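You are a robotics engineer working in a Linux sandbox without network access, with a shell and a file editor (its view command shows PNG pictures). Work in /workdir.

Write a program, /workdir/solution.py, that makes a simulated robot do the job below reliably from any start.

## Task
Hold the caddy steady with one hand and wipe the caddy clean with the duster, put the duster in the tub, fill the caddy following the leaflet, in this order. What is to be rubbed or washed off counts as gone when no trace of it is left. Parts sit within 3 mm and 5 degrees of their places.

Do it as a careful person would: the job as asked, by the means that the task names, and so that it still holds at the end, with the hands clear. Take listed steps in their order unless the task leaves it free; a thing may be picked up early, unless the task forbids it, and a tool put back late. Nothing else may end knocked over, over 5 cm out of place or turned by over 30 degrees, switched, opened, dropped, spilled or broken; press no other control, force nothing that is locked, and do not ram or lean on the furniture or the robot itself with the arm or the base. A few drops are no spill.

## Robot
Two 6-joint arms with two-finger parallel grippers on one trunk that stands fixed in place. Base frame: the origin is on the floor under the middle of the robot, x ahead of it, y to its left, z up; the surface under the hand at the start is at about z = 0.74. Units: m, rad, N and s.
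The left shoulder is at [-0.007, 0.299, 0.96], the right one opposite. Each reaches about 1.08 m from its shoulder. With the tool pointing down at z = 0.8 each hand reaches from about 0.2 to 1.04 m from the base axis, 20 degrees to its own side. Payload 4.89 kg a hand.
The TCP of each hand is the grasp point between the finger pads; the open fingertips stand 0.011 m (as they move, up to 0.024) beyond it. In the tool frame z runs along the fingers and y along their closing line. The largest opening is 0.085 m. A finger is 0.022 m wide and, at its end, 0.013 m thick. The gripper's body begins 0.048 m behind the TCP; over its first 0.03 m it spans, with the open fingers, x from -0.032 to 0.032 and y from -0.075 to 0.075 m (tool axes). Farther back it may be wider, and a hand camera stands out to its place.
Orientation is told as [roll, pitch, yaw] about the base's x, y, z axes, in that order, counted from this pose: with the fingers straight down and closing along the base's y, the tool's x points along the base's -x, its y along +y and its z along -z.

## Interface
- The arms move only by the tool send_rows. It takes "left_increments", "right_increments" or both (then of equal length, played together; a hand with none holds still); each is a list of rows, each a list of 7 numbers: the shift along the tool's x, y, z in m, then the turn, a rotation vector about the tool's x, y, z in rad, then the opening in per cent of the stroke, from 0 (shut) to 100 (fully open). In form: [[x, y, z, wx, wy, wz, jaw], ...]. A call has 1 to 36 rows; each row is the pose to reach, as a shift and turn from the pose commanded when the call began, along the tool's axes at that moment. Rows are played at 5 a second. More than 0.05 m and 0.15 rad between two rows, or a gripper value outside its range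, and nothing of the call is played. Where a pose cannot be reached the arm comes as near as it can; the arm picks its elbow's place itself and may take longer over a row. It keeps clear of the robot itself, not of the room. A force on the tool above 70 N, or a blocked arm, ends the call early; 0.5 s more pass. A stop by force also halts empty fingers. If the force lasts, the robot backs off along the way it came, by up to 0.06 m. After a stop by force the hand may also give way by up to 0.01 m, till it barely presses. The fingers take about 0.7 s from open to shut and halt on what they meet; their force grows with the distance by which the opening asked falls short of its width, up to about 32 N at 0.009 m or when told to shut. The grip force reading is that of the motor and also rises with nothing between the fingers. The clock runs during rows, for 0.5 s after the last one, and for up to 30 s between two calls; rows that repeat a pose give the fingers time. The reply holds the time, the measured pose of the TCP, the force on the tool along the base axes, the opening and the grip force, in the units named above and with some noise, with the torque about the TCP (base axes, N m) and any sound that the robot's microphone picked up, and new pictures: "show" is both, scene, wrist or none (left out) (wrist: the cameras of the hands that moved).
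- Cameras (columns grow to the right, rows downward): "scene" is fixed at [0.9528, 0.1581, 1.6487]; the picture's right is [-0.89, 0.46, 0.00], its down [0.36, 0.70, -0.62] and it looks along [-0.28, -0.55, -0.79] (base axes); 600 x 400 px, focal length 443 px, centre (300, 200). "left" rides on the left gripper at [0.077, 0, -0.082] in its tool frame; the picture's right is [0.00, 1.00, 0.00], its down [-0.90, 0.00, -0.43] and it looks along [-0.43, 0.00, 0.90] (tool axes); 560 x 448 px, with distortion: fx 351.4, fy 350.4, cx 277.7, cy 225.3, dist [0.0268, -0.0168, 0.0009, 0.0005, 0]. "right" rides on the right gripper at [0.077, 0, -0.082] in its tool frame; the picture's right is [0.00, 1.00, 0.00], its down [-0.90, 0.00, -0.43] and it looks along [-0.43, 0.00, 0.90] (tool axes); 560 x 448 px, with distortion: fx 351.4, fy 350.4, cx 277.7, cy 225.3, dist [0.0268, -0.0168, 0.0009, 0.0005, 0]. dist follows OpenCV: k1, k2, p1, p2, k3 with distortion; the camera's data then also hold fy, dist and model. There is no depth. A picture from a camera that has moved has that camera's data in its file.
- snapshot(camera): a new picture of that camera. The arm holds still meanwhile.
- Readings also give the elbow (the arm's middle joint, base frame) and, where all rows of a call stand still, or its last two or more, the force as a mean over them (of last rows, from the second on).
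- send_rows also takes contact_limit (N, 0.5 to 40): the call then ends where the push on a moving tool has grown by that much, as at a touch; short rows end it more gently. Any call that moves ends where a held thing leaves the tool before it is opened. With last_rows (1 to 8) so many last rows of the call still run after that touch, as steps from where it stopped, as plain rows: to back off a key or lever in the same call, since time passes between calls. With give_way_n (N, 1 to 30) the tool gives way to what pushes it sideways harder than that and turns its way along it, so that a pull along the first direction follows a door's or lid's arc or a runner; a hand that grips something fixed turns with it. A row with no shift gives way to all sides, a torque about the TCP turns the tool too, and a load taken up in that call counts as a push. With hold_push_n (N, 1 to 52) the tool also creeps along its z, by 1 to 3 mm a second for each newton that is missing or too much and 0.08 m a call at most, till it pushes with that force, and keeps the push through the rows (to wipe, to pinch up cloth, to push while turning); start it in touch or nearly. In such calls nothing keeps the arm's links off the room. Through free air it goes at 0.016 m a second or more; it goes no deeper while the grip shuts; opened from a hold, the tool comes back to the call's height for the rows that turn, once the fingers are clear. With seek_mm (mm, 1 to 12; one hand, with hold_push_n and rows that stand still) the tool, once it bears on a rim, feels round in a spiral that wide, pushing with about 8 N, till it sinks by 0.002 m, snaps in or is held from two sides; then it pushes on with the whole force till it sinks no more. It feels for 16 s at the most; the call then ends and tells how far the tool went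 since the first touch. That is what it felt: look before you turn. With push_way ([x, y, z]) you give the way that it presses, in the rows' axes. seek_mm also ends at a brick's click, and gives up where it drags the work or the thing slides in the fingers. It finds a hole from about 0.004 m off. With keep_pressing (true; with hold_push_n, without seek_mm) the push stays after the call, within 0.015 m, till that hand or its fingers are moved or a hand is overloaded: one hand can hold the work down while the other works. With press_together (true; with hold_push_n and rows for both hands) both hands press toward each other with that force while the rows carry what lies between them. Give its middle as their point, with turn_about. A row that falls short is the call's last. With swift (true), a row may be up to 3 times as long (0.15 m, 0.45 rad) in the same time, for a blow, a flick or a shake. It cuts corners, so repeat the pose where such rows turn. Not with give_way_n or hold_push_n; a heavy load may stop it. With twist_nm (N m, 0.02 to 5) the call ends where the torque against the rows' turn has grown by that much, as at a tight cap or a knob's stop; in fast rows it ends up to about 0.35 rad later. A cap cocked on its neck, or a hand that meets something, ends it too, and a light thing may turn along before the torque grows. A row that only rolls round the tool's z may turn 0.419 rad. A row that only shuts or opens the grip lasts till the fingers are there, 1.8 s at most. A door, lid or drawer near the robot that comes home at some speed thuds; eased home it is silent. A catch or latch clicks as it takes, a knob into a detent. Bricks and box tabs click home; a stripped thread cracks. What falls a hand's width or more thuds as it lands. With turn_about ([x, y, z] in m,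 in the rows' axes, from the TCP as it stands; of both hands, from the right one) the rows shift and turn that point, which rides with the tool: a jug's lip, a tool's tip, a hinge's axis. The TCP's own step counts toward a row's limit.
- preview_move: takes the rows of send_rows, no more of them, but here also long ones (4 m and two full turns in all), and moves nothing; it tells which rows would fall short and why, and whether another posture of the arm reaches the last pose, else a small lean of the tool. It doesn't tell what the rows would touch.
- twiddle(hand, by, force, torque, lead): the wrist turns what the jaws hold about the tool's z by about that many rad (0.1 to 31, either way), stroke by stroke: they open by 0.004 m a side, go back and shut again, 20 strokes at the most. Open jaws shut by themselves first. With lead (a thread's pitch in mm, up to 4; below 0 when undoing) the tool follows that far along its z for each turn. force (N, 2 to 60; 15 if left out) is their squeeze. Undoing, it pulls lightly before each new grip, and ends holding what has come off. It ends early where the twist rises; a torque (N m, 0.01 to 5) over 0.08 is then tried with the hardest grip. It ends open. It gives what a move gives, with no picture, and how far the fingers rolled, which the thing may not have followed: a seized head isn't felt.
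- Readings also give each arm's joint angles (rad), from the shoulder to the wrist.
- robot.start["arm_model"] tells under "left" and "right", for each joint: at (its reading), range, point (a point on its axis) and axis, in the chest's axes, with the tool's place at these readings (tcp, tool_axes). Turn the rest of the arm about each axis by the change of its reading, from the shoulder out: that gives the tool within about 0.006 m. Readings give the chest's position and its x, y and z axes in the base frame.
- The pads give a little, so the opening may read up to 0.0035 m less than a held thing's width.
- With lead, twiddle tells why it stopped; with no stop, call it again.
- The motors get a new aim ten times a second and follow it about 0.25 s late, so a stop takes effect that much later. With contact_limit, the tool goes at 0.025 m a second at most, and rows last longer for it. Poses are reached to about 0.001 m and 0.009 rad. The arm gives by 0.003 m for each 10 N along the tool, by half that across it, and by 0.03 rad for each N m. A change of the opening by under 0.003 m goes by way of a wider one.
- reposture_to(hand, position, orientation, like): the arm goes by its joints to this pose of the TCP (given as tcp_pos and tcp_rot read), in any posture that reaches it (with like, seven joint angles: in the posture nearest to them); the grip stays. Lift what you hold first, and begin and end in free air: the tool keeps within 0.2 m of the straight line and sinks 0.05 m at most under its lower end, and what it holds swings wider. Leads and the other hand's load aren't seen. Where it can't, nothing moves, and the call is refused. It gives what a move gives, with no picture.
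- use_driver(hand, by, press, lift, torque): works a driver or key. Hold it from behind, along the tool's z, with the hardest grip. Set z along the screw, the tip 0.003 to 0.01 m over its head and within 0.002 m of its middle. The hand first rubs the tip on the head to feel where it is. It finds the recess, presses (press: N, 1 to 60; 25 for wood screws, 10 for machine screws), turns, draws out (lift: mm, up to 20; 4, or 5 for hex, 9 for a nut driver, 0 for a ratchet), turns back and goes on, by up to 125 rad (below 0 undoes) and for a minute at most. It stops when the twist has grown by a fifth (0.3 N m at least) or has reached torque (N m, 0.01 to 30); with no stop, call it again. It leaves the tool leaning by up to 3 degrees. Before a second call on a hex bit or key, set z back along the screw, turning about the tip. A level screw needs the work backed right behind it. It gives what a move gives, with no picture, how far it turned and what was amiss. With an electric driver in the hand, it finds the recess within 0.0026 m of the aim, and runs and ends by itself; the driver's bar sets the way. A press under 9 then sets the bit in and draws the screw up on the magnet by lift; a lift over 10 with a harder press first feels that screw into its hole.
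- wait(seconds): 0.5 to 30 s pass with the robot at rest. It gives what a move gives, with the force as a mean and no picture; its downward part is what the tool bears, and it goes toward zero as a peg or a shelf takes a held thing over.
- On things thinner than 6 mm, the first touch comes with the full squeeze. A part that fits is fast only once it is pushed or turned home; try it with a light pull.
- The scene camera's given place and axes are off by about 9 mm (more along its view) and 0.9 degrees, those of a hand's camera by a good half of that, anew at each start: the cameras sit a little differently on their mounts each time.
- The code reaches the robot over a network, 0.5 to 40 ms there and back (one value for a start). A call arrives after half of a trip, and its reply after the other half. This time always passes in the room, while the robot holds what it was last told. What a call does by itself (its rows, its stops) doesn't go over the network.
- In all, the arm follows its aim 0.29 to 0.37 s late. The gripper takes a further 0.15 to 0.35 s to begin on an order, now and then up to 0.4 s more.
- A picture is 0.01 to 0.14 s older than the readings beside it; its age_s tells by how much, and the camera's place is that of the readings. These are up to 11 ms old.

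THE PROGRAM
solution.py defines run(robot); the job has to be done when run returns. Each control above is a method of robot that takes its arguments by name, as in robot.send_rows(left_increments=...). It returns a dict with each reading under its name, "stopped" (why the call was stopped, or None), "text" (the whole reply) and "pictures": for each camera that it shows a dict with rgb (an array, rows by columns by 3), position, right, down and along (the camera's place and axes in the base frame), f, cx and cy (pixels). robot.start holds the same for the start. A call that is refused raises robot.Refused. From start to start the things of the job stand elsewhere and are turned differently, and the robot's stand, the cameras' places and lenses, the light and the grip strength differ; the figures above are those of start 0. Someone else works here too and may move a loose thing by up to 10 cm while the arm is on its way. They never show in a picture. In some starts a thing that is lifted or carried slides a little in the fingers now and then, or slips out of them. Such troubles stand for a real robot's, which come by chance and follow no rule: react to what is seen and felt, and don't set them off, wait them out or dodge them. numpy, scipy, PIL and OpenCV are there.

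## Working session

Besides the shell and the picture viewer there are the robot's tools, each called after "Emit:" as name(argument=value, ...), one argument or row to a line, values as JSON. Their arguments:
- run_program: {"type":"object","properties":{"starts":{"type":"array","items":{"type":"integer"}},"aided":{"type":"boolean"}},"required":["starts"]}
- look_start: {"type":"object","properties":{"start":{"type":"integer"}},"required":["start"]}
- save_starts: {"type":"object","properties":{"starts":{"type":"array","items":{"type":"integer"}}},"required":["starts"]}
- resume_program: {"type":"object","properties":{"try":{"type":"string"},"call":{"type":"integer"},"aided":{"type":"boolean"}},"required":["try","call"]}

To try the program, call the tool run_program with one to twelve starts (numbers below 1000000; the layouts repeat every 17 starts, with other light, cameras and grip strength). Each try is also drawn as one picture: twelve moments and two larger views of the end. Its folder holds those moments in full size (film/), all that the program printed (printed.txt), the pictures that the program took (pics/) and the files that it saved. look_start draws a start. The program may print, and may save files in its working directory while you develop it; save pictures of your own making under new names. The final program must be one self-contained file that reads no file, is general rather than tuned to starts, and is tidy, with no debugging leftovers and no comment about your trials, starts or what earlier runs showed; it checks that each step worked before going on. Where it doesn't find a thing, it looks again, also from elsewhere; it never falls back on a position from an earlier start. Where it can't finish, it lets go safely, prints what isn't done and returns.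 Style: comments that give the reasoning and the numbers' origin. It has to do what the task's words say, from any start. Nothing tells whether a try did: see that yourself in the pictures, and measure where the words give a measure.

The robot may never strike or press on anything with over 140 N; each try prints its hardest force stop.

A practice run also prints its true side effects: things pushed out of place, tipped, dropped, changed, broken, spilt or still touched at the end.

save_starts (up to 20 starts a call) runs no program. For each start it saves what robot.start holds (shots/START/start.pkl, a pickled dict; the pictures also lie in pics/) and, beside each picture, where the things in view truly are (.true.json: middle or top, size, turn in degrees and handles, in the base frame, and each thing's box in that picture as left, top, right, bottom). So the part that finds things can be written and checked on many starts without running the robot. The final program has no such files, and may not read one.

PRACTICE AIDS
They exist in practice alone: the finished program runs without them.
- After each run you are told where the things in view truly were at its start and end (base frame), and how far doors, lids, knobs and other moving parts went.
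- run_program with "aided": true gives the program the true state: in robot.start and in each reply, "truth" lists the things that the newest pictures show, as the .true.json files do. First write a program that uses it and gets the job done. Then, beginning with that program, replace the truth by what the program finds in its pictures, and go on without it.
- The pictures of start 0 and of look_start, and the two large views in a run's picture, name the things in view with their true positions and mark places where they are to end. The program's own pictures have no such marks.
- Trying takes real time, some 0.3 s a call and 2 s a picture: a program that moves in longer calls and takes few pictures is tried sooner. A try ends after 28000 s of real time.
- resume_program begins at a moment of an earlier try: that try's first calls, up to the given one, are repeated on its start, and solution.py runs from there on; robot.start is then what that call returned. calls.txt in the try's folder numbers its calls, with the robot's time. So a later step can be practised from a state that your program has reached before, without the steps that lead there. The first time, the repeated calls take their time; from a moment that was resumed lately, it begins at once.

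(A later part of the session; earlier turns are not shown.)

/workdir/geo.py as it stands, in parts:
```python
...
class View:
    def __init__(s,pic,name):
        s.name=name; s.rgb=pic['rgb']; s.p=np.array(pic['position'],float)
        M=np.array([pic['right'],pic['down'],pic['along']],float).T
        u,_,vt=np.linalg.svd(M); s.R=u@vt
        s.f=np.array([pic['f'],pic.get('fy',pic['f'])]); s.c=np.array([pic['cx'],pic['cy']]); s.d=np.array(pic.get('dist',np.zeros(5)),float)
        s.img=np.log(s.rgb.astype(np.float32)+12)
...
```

View /workdir/my/a.png

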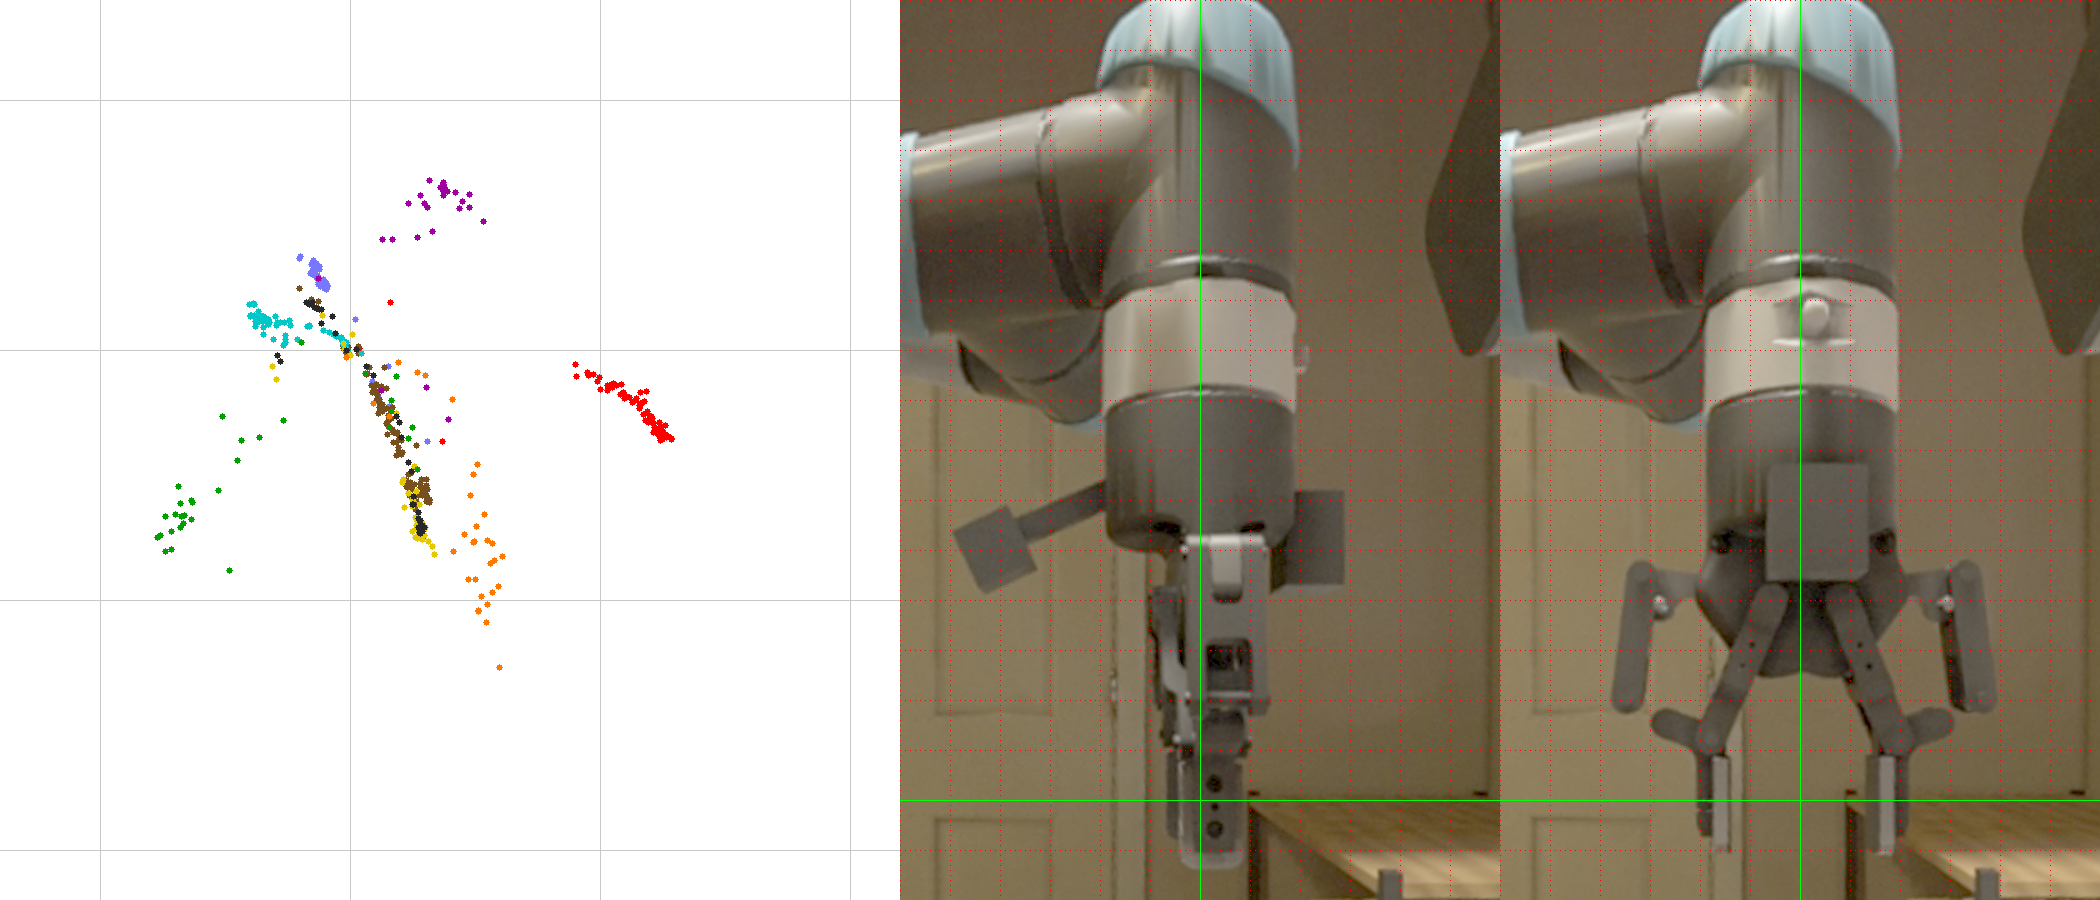

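```bash
cd /workdir
cat > p1_vision.py <<'E'
"""Wipe the tissue caddy, put the duster in the tub and fill the caddy.

The leaflet's steps are: two dividers into the slots of the front compartment,
the tissue pack into the rear one, the slotted lid over it, and last the pots:
seen from the front, green on the left, orange in the middle, purple on the right.

Things are found by matching their outlines in the hand cameras' pictures, after
each camera's mount has been calibrated on the caddy. Every thing is looked at
again just before it is gripped, in the hand, and after it has been set down.

A pose is a 4 x 4 matrix. A thing's frame has its origin in the middle of its
underside, y along its length and z up; the caddy's x points from front to rear.
Lengths are in m. Sizes were measured on the things with the hand cameras.
"""
import cv2
import numpy as np
from scipy.ndimage import gaussian_filter1d
from scipy.spatial.transform import Rotation

TABLE = 0.740           # height of the work surface, from the task
TRAY_FLOOR = 0.005      # the trays' floors over the table
CADDY_FLOOR = 0.0035
RIM = 0.082             # the caddy's height
FRONT_WALL = -0.0625    # x of the caddy's soiled outer face
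POCKET_X = -0.0306      # middle of the front compartment
REAR_X = 0.0317         # middle of the rear compartment
MIDDLE_WALL = 0.0011
SLOT_Y = 0.037
POCKET_Y = 0.0742       # half way between a divider and the end wall
UP = np.array([0.0, 0.0, 1.0])


# ------------------------------------------------------------------ geometry

def turn(vector):
    return Rotation.from_rotvec(vector).as_matrix()


def turn_of(matrix):
    return Rotation.from_matrix(matrix[:3, :3]).as_rotvec()


def pose(position=(0, 0, 0), axes=np.eye(3)):
    result = np.eye(4)
    result[:3, :3], result[:3, 3] = axes, position
    return result


def upright(x, y, z, yaw=0.0):
    return pose((x, y, z), turn(UP * yaw))


def shifted(frame, shift):
    return pose(frame[:3, 3] + shift, frame[:3, :3])


def inverse(frame):
    return np.linalg.inv(frame)


def apply(frame, points):
    return np.asarray(points) @ frame[:3, :3].T + frame[:3, 3]


def yaw_of(frame):
    return np.arctan2(-frame[0, 1], frame[1, 1])


def wrap(angle, period=2 * np.pi):
    return (angle + period / 2) % period - period / 2


def length(vector):
    return float(np.linalg.norm(vector))


def apart(a, b):
    """Level distance between two poses."""
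    return length(a[:2, 3] - b[:2, 3])


def corners(low, high):
    return np.array([[x, y, z] for x in (low[0], high[0]) for y in (low[1], high[1])
                     for z in (low[2], high[2])])


def fingertip(width):
    """How far the fingertips stand beyond the TCP (felt on the table at six openings)."""
    return float(np.interp(width, [0.017, 0.034, 0.051, 0.068, 0.085],
                           [0.024, 0.023, 0.021, 0.017, 0.011]))


# -------------------------------------------------------------------- shapes

# Hue (degrees), its tolerance and the least saturation in the plane of
# log(red / green) and log(blue / green), counted from the table's grey.
HUES = {'red': (-12, 22, 0.55), 'wood': (-66, 14, 0.3), 'orange': (-54, 16, 0.65),
        'teal': (163, 22, 0.14), 'green': (-137, 30, 0.35), 'purple': (58, 28, 0.3),
        'blue': (111, 13, 0.17)}

# An ink is a mix of red, green and blue that is higher inside an edge than outside it.
LIGHT, WHITE = (0.33, 0.33, 0.33), (1, 0, 0)
INKS = {'red': (1, -1, 0), 'wood': (1, 0, -1), 'orange': (1, -0.4, -0.6),
        'teal': (-1, 0.7, 0.5), 'green': (-0.7, 1, -0.3), 'purple': (0.4, -1, 0.6)}


def segment(a, b, outward, ink, spacing=0.005):
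    """Edge samples, a row each: point, tangent, outward direction, ink."""
    a, b = np.array(a, float), np.array(b, float)
    count = max(2, round(length(b - a) / spacing))
    points = a + (b - a) * (np.arange(count)[:, None] + 0.5) / count
    return np.hstack([points, np.tile([*(b - a) / length(b - a), *outward, *ink], (count, 1))])


def arc(y, z, radius, start, end, side, ink):
    count = max(3, round(abs(end - start) * radius / 0.003))
    angle = start + (end - start) * (np.arange(count) + 0.5) / count
    c, s, o = np.cos(angle), np.sin(angle), np.zeros(count)
    return np.c_[radius * c, y + radius * s, o + z, -s, c, o, side * c, side * s, o,
                 np.tile(ink, (count, 1))]


def rectangle(x0, x1, y, z, corner, side, ink, spacing=0.005):
    """A level rectangle without its corners; side is -1 for a hole."""
    return np.vstack([
        segment((x0, corner - y, z), (x0, y - corner, z), (-side, 0, 0), ink, spacing),
        segment((x1, corner - y, z), (x1, y - corner, z), (side, 0, 0), ink, spacing),
        segment((x0 + corner, -y, z), (x1 - corner, -y, z), (0, -side, 0), ink, spacing * 0.6),
        segment((x0 + corner, y, z), (x1 - corner, y, z), (0, side, 0), ink, spacing * 0.6)])


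def oval(radius, y, z, side, ink):
    y -= radius
    return np.vstack([segment((-radius, -y, z), (-radius, y, z), (-side, 0, 0), ink),
                      segment((radius, -y, z), (radius, y, z), (side, 0, 0), ink),
                      arc(y, z, radius, 0, np.pi, side, ink),
                      arc(-y, z, radius, np.pi, 2 * np.pi, side, ink)])


class Shape:
    """A thing's size, colour, height over the table at rest, and the edges of its top."""
    is_round = False

    def __init__(self, size, colour, foot, top):
        self.size, self.colour, self.foot, self.top = np.array(size), colour, foot, top
        self.height = size[2]

    def edges(self, eye):
        """The edges that show from a point given in the thing's frame."""
        return self.top

    def hull(self):
        return corners(self.size * (-0.5, -0.5, 0), self.size * (0.5, 0.5, 1))


class Plate(Shape):
    def __init__(self, size, colour, foot):
        x, y = size[0] / 2, size[1] / 2
        super().__init__(size, colour, foot,
                         rectangle(-x, x, y, size[2], 0.001, 1, INKS[colour], 0.003))

    def edges(self, eye):
        """The outline: every edge between a face that shows and one that is hidden."""
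        middle, half, found = UP * self.height / 2, self.size / 2, []
        offset = eye - middle
        for i, j, k in ((0, 1, 2), (0, 2, 1), (1, 2, 0)):
            for si, sj in ((1, 1), (1, -1), (-1, 1), (-1, -1)):
                if (si * offset[i] > half[i]) != (sj * offset[j] > half[j]):
                    point, along = middle.copy(), np.eye(3)[k] * (half[k] - 0.001)
                    point[i] += si * half[i]
                    point[j] += sj * half[j]
                    found.append(segment(point - along, point + along, point - middle,
                                         INKS[self.colour], 0.003))
        return np.vstack(found)


class Pot(Shape):
    is_round = True
    RADIUS, BORE, STICKS = 0.0255, 0.0231, 0.010

    def __init__(self, colour):
        rim = [arc(0, 0.095, radius, 0, 2 * np.pi, side, INKS[colour])
               for radius, side in ((self.RADIUS, 1), (self.BORE, -1))]
        super().__init__((0.051, 0.051, 0.095), colour, TRAY_FLOOR, np.vstack(rim))

    def edges(self, eye):
        """The rim but for what the sticks hide, the two flanks and the near side of the foot."""
        distance, ink = length(eye[:2]), INKS[self.colour]
        if distance < 1.3 * self.RADIUS:
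            return self.top
        bearing, spread = np.arctan2(eye[1], eye[0]), np.arccos(self.RADIUS / distance)
        steep = distance < 0.2 * (eye[2] - self.height)
        found = [self.top[steep | (self.top[:, :2] @ eye[:2] > -0.3 * self.RADIUS * distance)],
                 arc(0, 0.001, self.RADIUS, bearing - spread, bearing + spread, 1, ink)]
        for angle in (bearing - spread, bearing + spread):
            out = np.array([np.cos(angle), np.sin(angle), 0])
            found.append(segment(out * self.RADIUS + UP * 0.004,
                                 out * self.RADIUS + UP * 0.092, out, ink, 0.004))
        return np.vstack(found)

    def hull(self):
        ring = self.top[::4, :3] * (1, 1, 0)
        return np.vstack([ring, ring + UP * (self.height + self.STICKS)])


CADDY = Shape((0.125, 0.224, RIM), None, 0.0, np.vstack([
    rectangle(-0.0625, 0.0625, 0.112, RIM, 0.008, 1, LIGHT),
    rectangle(-0.0597, -0.0015, 0.1092, RIM, 0.006, -1, LIGHT),
    rectangle(0.0036, 0.0597, 0.1092, RIM, 0.006, -1, LIGHT)]))
TUB = Shape((0.140, 0.220, 0.053), 'red', 0.0,
            rectangle(-0.070, 0.070, 0.110, 0.053, 0.02, 1, INKS['red']))
DIVIDER = Plate((0.005, 0.057, 0.076), 'wood', TRAY_FLOOR)
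# The pack's edges are rounded, so its outline is taken 1 mm in and down.
PACK = Shape((0.051, 0.196, 0.066), 'teal', TRAY_FLOOR, np.vstack([
    rectangle(-0.0247, 0.0247, 0.0972, 0.065, 0.006, 1, INKS['teal'], 0.008),
    oval(0.0112, 0.071, 0.066, 1, WHITE)]))
LID = Shape((0.060, 0.224, 0.015), 'wood', 0.0125, np.vstack([
    rectangle(-0.030, 0.030, 0.112, 0.015, 0.008, 1, INKS['wood']),
    oval(0.011, 0.071, 0.015, -1, INKS['wood'])]))
POTS = {colour: Pot(colour) for colour in ('purple', 'orange', 'green')}


# -------------------------------------------------------------------- vision

class View:
    """One picture, with its camera and a mask of what is hidden in it."""

    def __init__(self, picture, mount=np.eye(4)):
        u, _, vt = np.linalg.svd(np.array([picture[k] for k in ('right', 'down', 'along')]).T)
        self.nominal = pose(picture['position'], u @ vt)
        self.camera = self.nominal @ mount
        self.focal = np.array([picture['f'], picture.get('fy', picture['f'])])
        self.centre = np.array([picture['cx'], picture['cy']])
        self.lens = np.array(picture.get('dist', np.zeros(5)), float)
        rgb = np.asarray(picture['rgb'], np.float32)
        self.hidden = np.zeros(rgb.shape[:2], np.uint8)
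        # White balance on the greys (table, caddy, wall), sought round the lamps' warm tint.
        logs = np.log(rgb[::4, ::4].reshape(-1, 3) + 4)
        logs = logs[(logs[:, 1] >= np.median(logs[:, 1])) & (logs.max(1) < np.log(250))]
        tints, tint = logs - logs[:, 1:2], np.array([0.08, 0.0, -0.18])
        for radius in (0.22, 0.12):
            grey = np.linalg.norm(tints - tint, axis=1) < radius
            if grey.sum() > 200:
                tint = np.median(tints[grey], axis=0)
        self.grey = float(np.exp(np.median(logs[grey, 1]))) if grey.any() else 130.0
        self.rgb = (rgb * np.exp(-tint)).astype(np.float32)
        logs = np.log(cv2.GaussianBlur(self.rgb, (0, 0), 0.7) + 4)
        a, b = logs[..., 0] - logs[..., 1], logs[..., 2] - logs[..., 1]
        self.hue, self.saturation = np.degrees(np.arctan2(b, a)), np.hypot(a, b)

    def project(self, points, camera=None):
        local = apply(inverse(self.camera if camera is None else camera), points)
        # Points far out of view are kept where the lens model still holds.
        flat = np.clip(local[..., :2] / np.maximum(local[..., 2:], 0.005), -1.5, 1.5)
        x, y = flat[..., 0], flat[..., 1]
        r, (k1, k2, p1, p2, _) = x * x + y * y, self.lens
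        gain = 1 + k1 * r + k2 * r * r
        bent = np.stack([x * gain + 2 * p1 * x * y + p2 * (r + 2 * x * x),
                         y * gain + p1 * (r + 2 * y * y) + 2 * p2 * x * y], -1)
        return bent * self.focal + self.centre

    def hide(self, points):
        hull = cv2.convexHull(self.project(points).round().astype(np.int32))
        cv2.fillConvexPoly(self.hidden, hull, 1)
        cv2.polylines(self.hidden, [hull], True, 1, 5)

    def hide_fingers(self, tool, width):
        tip, y = fingertip(width), width / 2
        for low, high in (((-0.012, y, tip - 0.04), (0.012, y + 0.014, tip + 0.001)),
                          ((-0.020, y, tip - 0.06), (0.020, y + 0.035, tip - 0.036))):
            for side in (1, -1):
                self.hide(apply(tool, corners(low, high) * (1, side, 1)))

    def shows(self, pixels, margin=4):
        rows, columns = self.hidden.shape
        u, v = pixels.round().astype(int).T
        inside = (u >= margin) & (u < columns - margin) & (v >= margin) & (v < rows - margin)
        return inside & (self.hidden[v.clip(0, rows - 1), u.clip(0, columns - 1)] == 0)

    def colour(self, name):
        """For each pixel, from 0 to 1, how well it has this colour."""
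        hue, tolerance, least = HUES[name]
        off = np.abs(wrap(self.hue - hue, 360)) / tolerance
        return (np.clip(3 - 2.5 * off, 0, 1) * np.clip(3 * self.saturation / least - 2, 0, 1)
                * (self.rgb.max(2) > 14))

    def flatten(self, image, points):
        """The image at a grid of points in space, and where that is really seen."""
        pixels = self.project(points).astype(np.float32)
        seen = cv2.remap(1 - self.hidden, pixels, None, cv2.INTER_NEAREST) > 0
        return cv2.remap(image.astype(np.float32), pixels, None, cv2.INTER_LINEAR,
                         borderMode=cv2.BORDER_REPLICATE), seen


def level_grid(middle, radius, z, step):
    ticks = np.arange(-radius, radius + step / 2, step)
    x, y = np.meshgrid(middle[0] + ticks, middle[1] + ticks)
    return np.dstack([x, y, np.full_like(x, z)])


def candidates(view, shape, z, middle, radius, count):
    """Upright poses at height z where the outline of the shape's top matches best.

    The picture is laid flat at the height of the top, so that the outline has its
    true size, and the direction of its gradient is correlated with the outline's.
    """
    step = 0.0015 if radius < 0.3 else 0.002
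    half = int(length(shape.size[:2]) / 2 / step) + 2
    grid = level_grid(middle, radius + half * step, z + shape.height, step)
    light = view.rgb.mean(2)
    if shape.colour is None:    # the caddy's rim is a thin light line on grey
        image, floor = np.log(light + 12) * (view.saturation < 0.3), 0.02
    else:
        image, floor = view.colour(shape.colour) * np.ptp(view.rgb, axis=2) / view.grey, 0.02
    flat, seen = view.flatten(image, grid)
    if shape.colour is None:
        flat = np.minimum(cv2.morphologyEx(flat, cv2.MORPH_TOPHAT, np.ones((7, 7), np.uint8)), 0.3)
    flat = cv2.GaussianBlur(flat, (0, 0), 0.8)
    gradient = np.dstack([cv2.Sobel(flat, cv2.CV_32F, 1, 0), cv2.Sobel(flat, cv2.CV_32F, 0, 1)]) / 8
    gradient *= (seen / (np.linalg.norm(gradient, axis=2) + floor))[..., None]
    edges = shape.top.copy()
    edges[(edges[:, 9:] == WHITE).all(1), 6:9] *= -1    # white is a hole in the colour
    best, best_yaw = np.full(flat.shape, -1.0, np.float32), np.zeros(flat.shape)
    yaws = 1 if shape.is_round else int(np.pi * half / 2.5)
    for yaw in np.arange(yaws) * np.pi / yaws:
        axes = turn(UP * yaw)[:2, :2]
        u, v = ((edges[:, :2] @ axes.T / step).round().astype(int) + half).T
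        score = np.zeros_like(best)
        for axis, inward in enumerate(-(edges[:, 6:8] @ axes.T).T):
            kernel = np.zeros((2 * half + 1, 2 * half + 1), np.float32)
            np.add.at(kernel, (v, u), inward / len(edges))
            score += cv2.filter2D(gradient[..., axis], -1, kernel, borderType=cv2.BORDER_CONSTANT)
        best_yaw[score > best] = yaw
        best = np.maximum(best, score)
    best[np.linalg.norm(grid[..., :2] - middle[:2], axis=2) > radius] = -1
    found = []
    for _ in range(count):
        v, u = np.unravel_index(best.argmax(), best.shape)
        if best[v, u] < 0.1:
            break
        found.append(upright(*grid[v, u, :2], z, best_yaw[v, u]))
        cv2.circle(best, (int(u), int(v)), int(0.015 / step), -1, -1)
    return found


def find_edges(view, camera, edges, frame, reach):
    """Seek each edge sample across its direction, up to `reach` pixels from where it should be.

    Returns the pixels found, the directions searched, which samples show, and which were found.
    """
    points = apply(frame, edges[:, :3])
    pixels = view.project(points, camera)
    tangent = view.project(points + 1e-3 * edges[:, 3:6] @ frame[:3, :3].T, camera) - pixels
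    tangent /= np.linalg.norm(tangent, axis=1, keepdims=True) + 1e-9
    outward = view.project(points + 1e-2 * edges[:, 6:9] @ frame[:3, :3].T, camera) - pixels
    normal = tangent[:, ::-1] * (-1, 1)
    normal *= np.where((normal * outward).sum(1) < 0, -1, 1)[:, None]
    across, along = np.arange(-reach - 2.5, reach + 2.6, 0.5), np.arange(-2, 3) * 1.2
    probes = (pixels[:, None, None] + normal[:, None, None] * across[:, None, None]
              + tangent[:, None, None] * along[:, None]).reshape(len(edges), -1, 2)
    profile = cv2.remap(view.rgb, probes.astype(np.float32), None, cv2.INTER_CUBIC,
                        borderMode=cv2.BORDER_REPLICATE)
    profile = profile.reshape(len(edges), len(across), len(along), 3).mean(2)
    slope = -2 * gaussian_filter1d((profile * edges[:, None, 9:]).sum(2), 1.3, axis=1, order=1)
    contrast = slope / (profile.max(2).mean(1, keepdims=True) + 15)
    peak = (slope > np.roll(slope, 1, 1)) & (slope >= np.roll(slope, -1, 1))
    # A fall of 1.2 % a pixel stands clear of the grain; near and strong edges are preferred.
    worth = (peak & (np.abs(across) <= reach) & (contrast > 0.012)) * np.minimum(contrast, 0.12)
    worth = worth * np.exp(-(across / reach) ** 2)
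    rows, i = np.arange(len(edges)), worth.argmax(1).clip(1, len(across) - 2)
    a, b, c = slope[rows, i - 1], slope[rows, i], slope[rows, i + 1]
    offset = across[i] + np.clip(0.25 * (a - c) / np.minimum(a - 2 * b + c, -1e-9), -0.5, 0.5)
    shown = view.shows(pixels)
    return pixels + normal * offset[:, None], normal, shown, shown & (worth[rows, i] > 0)


class Fit:
    """A thing's pose as fitted to the edges in one or more views.

    `slack` is how far the pose may be off along and about the axes of `pivot`
    (standard deviations; 0 holds it). With `mount_slack` the camera's mount is fitted too.
    `support` is the share of the edge samples in view that lie on an edge of the picture.
    """
    STANDING = (0.02, 0.02, 0, 0, 0, 0.2)

    def __init__(self, views, shape, guess, slack=STANDING, pivot=None, reach=6,
                 top_only=False, mount_slack=(0,) * 6):
        pivot = guess if pivot is None else pivot
        slack = np.array([*slack, *mount_slack], float)
        free, state = np.flatnonzero(slack), np.zeros(12)

        def unpack(values):
            return (pivot @ pose(values[:3], turn(values[3:6])) @ inverse(pivot) @ guess,
                    pose(values[6:9], turn(values[9:])))

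        def misses(values):
            frame, mount = unpack(values)
            return [((view.project(apply(frame, points), view.camera @ mount) - pixels)
                     * normal).sum(1) for view, (points, pixels, normal) in zip(views, matches)]

        for reach in [r for r in (24, 16, 10, 6, 4) if r <= reach] + [3, 2, 2]:
            frame, mount = unpack(state)
            matches, shown = [], []
            for view in views:
                camera = view.camera @ mount
                edges = shape.top if top_only else shape.edges((inverse(frame) @ camera)[:3, 3])
                pixels, normal, showing, found = find_edges(view, camera, edges, frame, reach)
                matches.append((edges[found, :3], pixels[found], normal[found]))
                shown.append(showing.sum())
            for _ in range(3):      # Gauss-Newton with Cauchy weights against stray edges
                miss = np.concatenate(misses(state))
                jacobian = np.array([(np.concatenate(misses(state + 1e-6 * np.eye(12)[i])) - miss)
                                     / 1e-6 for i in free]).T
                weight = 1 / (1 + (miss / max(0.5, reach / 4)) ** 2)
                stiffness = jacobian.T * weight @ jacobian + np.diag(slack[free] ** -2)
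                state[free] -= np.linalg.solve(
                    stiffness, jacobian.T @ (weight * miss) + state[free] / slack[free] ** 2)
        self.pose, self.mount = unpack(state)
        good = np.array([(np.abs(miss) < 1.0).sum() for miss in misses(state)])
        self.supports = good / np.maximum(shown, 1)
        self.support = good.sum() / max(sum(shown), 1)
        self.share = sum(shown) / len(edges) / len(views)
        # How well the edges pin the position down, for a pixel of noise on each.
        self.spread = np.sqrt(np.diag(np.linalg.inv(stiffness))[free < 3].max(initial=0))


def colour_share(view, shape, frame):
    """How much of the top's border has the shape's colour."""
    edges = shape.top[(shape.top[:, 9:] != WHITE).any(1)]
    pixels = view.project(apply(frame, edges[:, :3] - 0.0012 * edges[:, 6:9]))
    u, v = pixels[view.shows(pixels)].round().astype(int).T
    match = view.colour(shape.colour) if shape.colour else view.saturation < 0.25
    return float(match[v, u].mean()) if len(u) else 0.0


def detect(view, shape, z, middle, radius, count=3):
    """Fits of the shape within `radius` of `middle`, the best first."""
    fits = [Fit([view], shape, guess) for guess in candidates(view, shape, z, middle, radius, count)]
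    for fit in fits:
        fit.colour = colour_share(view, shape, fit.pose)
        fit.worth = fit.support * min(1.0, fit.share + 0.3) * min(1.0, fit.colour + 0.4)
    return sorted(fits, key=lambda fit: -fit.worth)
E
cat > t1.py <<'E'
from p1_vision import *
import pickle,json,time,sys
SH={'caddy':CADDY,'duster tub':TUB,'pocket divider':DIVIDER,'tissue pack':PACK,'slotted lid':LID,'sugar pot':POTS['green'],'stirrer pot':POTS['orange'],'toothpick pot':POTS['purple']}
def tool(r,h): return pose(r[h+'_tcp_pos'],Rotation.from_euler('xyz',r[h+'_tcp_rot']).as_matrix()@np.diag([-1,1,-1]))
if __name__=='__main__':
  for s in eval(sys.argv[1]):
    d=pickle.load(open(f'shots/{s}/start.pkl','rb'))
    T=json.load(open(f'shots/{s}/pics/000_scene.true.json'))['things']
    for c in sys.argv[2].split(','):
        v=View(d['pictures'][c])
        if c!='scene': v.hide_fingers(tool(d,c),0.085)
        out=[]; t0=time.time()
        for n,sh in SH.items():
            tr=[np.array(t.get('centre',t.get('top'))) for t in T if t['name']==n]
            if c!='scene' and not v.shows(v.project(np.array(tr))).any(): vis='~'
            else: vis=''
            fs=detect(v,sh,TABLE+sh.foot,np.array([0.7,0.0]),0.8,4 if sh is DIVIDER else 3)
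            o=[f"{'+' if min(length(f.pose[:2,3]-t[:2]) for t in tr)<0.045 else 'X'}{f.worth:.2f}" for f in fs if f.worth>0.25]
            out.append(vis+n.split()[-1 if 'pot' not in n else 0][:5]+':'+','.join(o[:3]))
        print(s,c,' '.join(out),f'{time.time()-t0:.0f}s',flush=True)
E
python3 t1.py '[0,1,6,16]' scene,left,right
```

```text
0 scene caddy:+0.80,X0.60,X0.54 tub:+0.73,+0.36,+0.30 divid:X0.71,X0.55,X0.53 pack:+0.96,+0.96,+0.96 lid:+0.79,+0.79,+0.78 sugar:+0.28 stirr:+0.54,X0.32,X0.30 tooth:+0.33 29s
0 left ~caddy:X0.49,X0.34 ~tub:X0.27,X0.25,X0.25 ~divid:X0.77,X0.63 ~pack: ~lid:X0.41,X0.35,X0.33 ~sugar: ~stirr: ~tooth: 27s
0 right ~caddy:+0.76,X0.51 ~tub:X0.44,X0.42,X0.41 divid:X0.34,X0.29,X0.27 pack:+0.71,+0.70,+0.54 lid:+0.47,+0.41,+0.35 sugar:+0.74 stirr:+0.72 ~tooth: 30s
1 scene caddy:+1.00,+1.00,+1.00 tub:+0.80,+0.80,+0.79 divid:X0.52,X0.43,X0.42 pack:+1.00,+1.00,+0.73 lid:+1.00,+1.00,+0.83 sugar:+0.75 stirr:+0.53 tooth:+0.62 30s
1 left ~caddy:+0.81,+0.67,X0.34 tub:+0.90,+0.56,+0.48 ~divid: ~pack: ~lid: ~sugar: ~stirr: ~tooth: 29s
1 right caddy:X0.42,X0.36,X0.30 ~tub: divid:X0.75,X0.67,+0.54 pack:+0.78,+0.76,+0.65 lid:+0.84,+0.72,+0.70 sugar:+0.42 stirr:+0.63 tooth:+0.53 30s
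6 scene caddy:+0.84,+0.84,X0.56 tub:+0.72,+0.72,+0.49 divid:X0.73,X0.61 pack:+0.99,+0.99,+0.99 lid:+0.66,+0.63,+0.59 sugar:+0.38 stirr:+0.48 tooth:+0.36 30s
6 left caddy:+0.74,+0.57,X0.34 tub:+0.68,+0.62,+0.62 ~divid: ~pack: ~lid:X0.32 ~sugar: ~stirr: ~tooth: 29s
6 right ~caddy:X0.34,X0.27 ~tub: divid:X0.95,X0.94,+0.57 pack:+0.92,+0.92,+0.64 lid:+0.77,+0.61,+0.54 sugar:+0.61 stirr:+0.60 tooth:+0.50 31s
16 scene caddy:+1.00,+1.00,X0.67 tub:+0.59,+0.59,+0.56 divid:X0.70,X0.64,X0.60 pack:+1.00,+1.00,+1.00 lid:+0.93,+0.92,+0.92 sugar:+0.34 stirr:+0.52 tooth:+0.36,X0.31 30s
16 left caddy:X0.33 ~tub:+0.46,+0.42,+0.36 ~divid:X0.36,X0.29,X0.29 ~pack: ~lid:X0.44,X0.33,X0.27 ~sugar: ~stirr: ~tooth: 30s
16 right ~caddy:X0.35,X0.30 ~tub: divid:+0.73,+0.37,+0.32 pack:+0.53,X0.43,X0.43 ~lid: ~sugar: ~stirr: ~tooth: 28s
```

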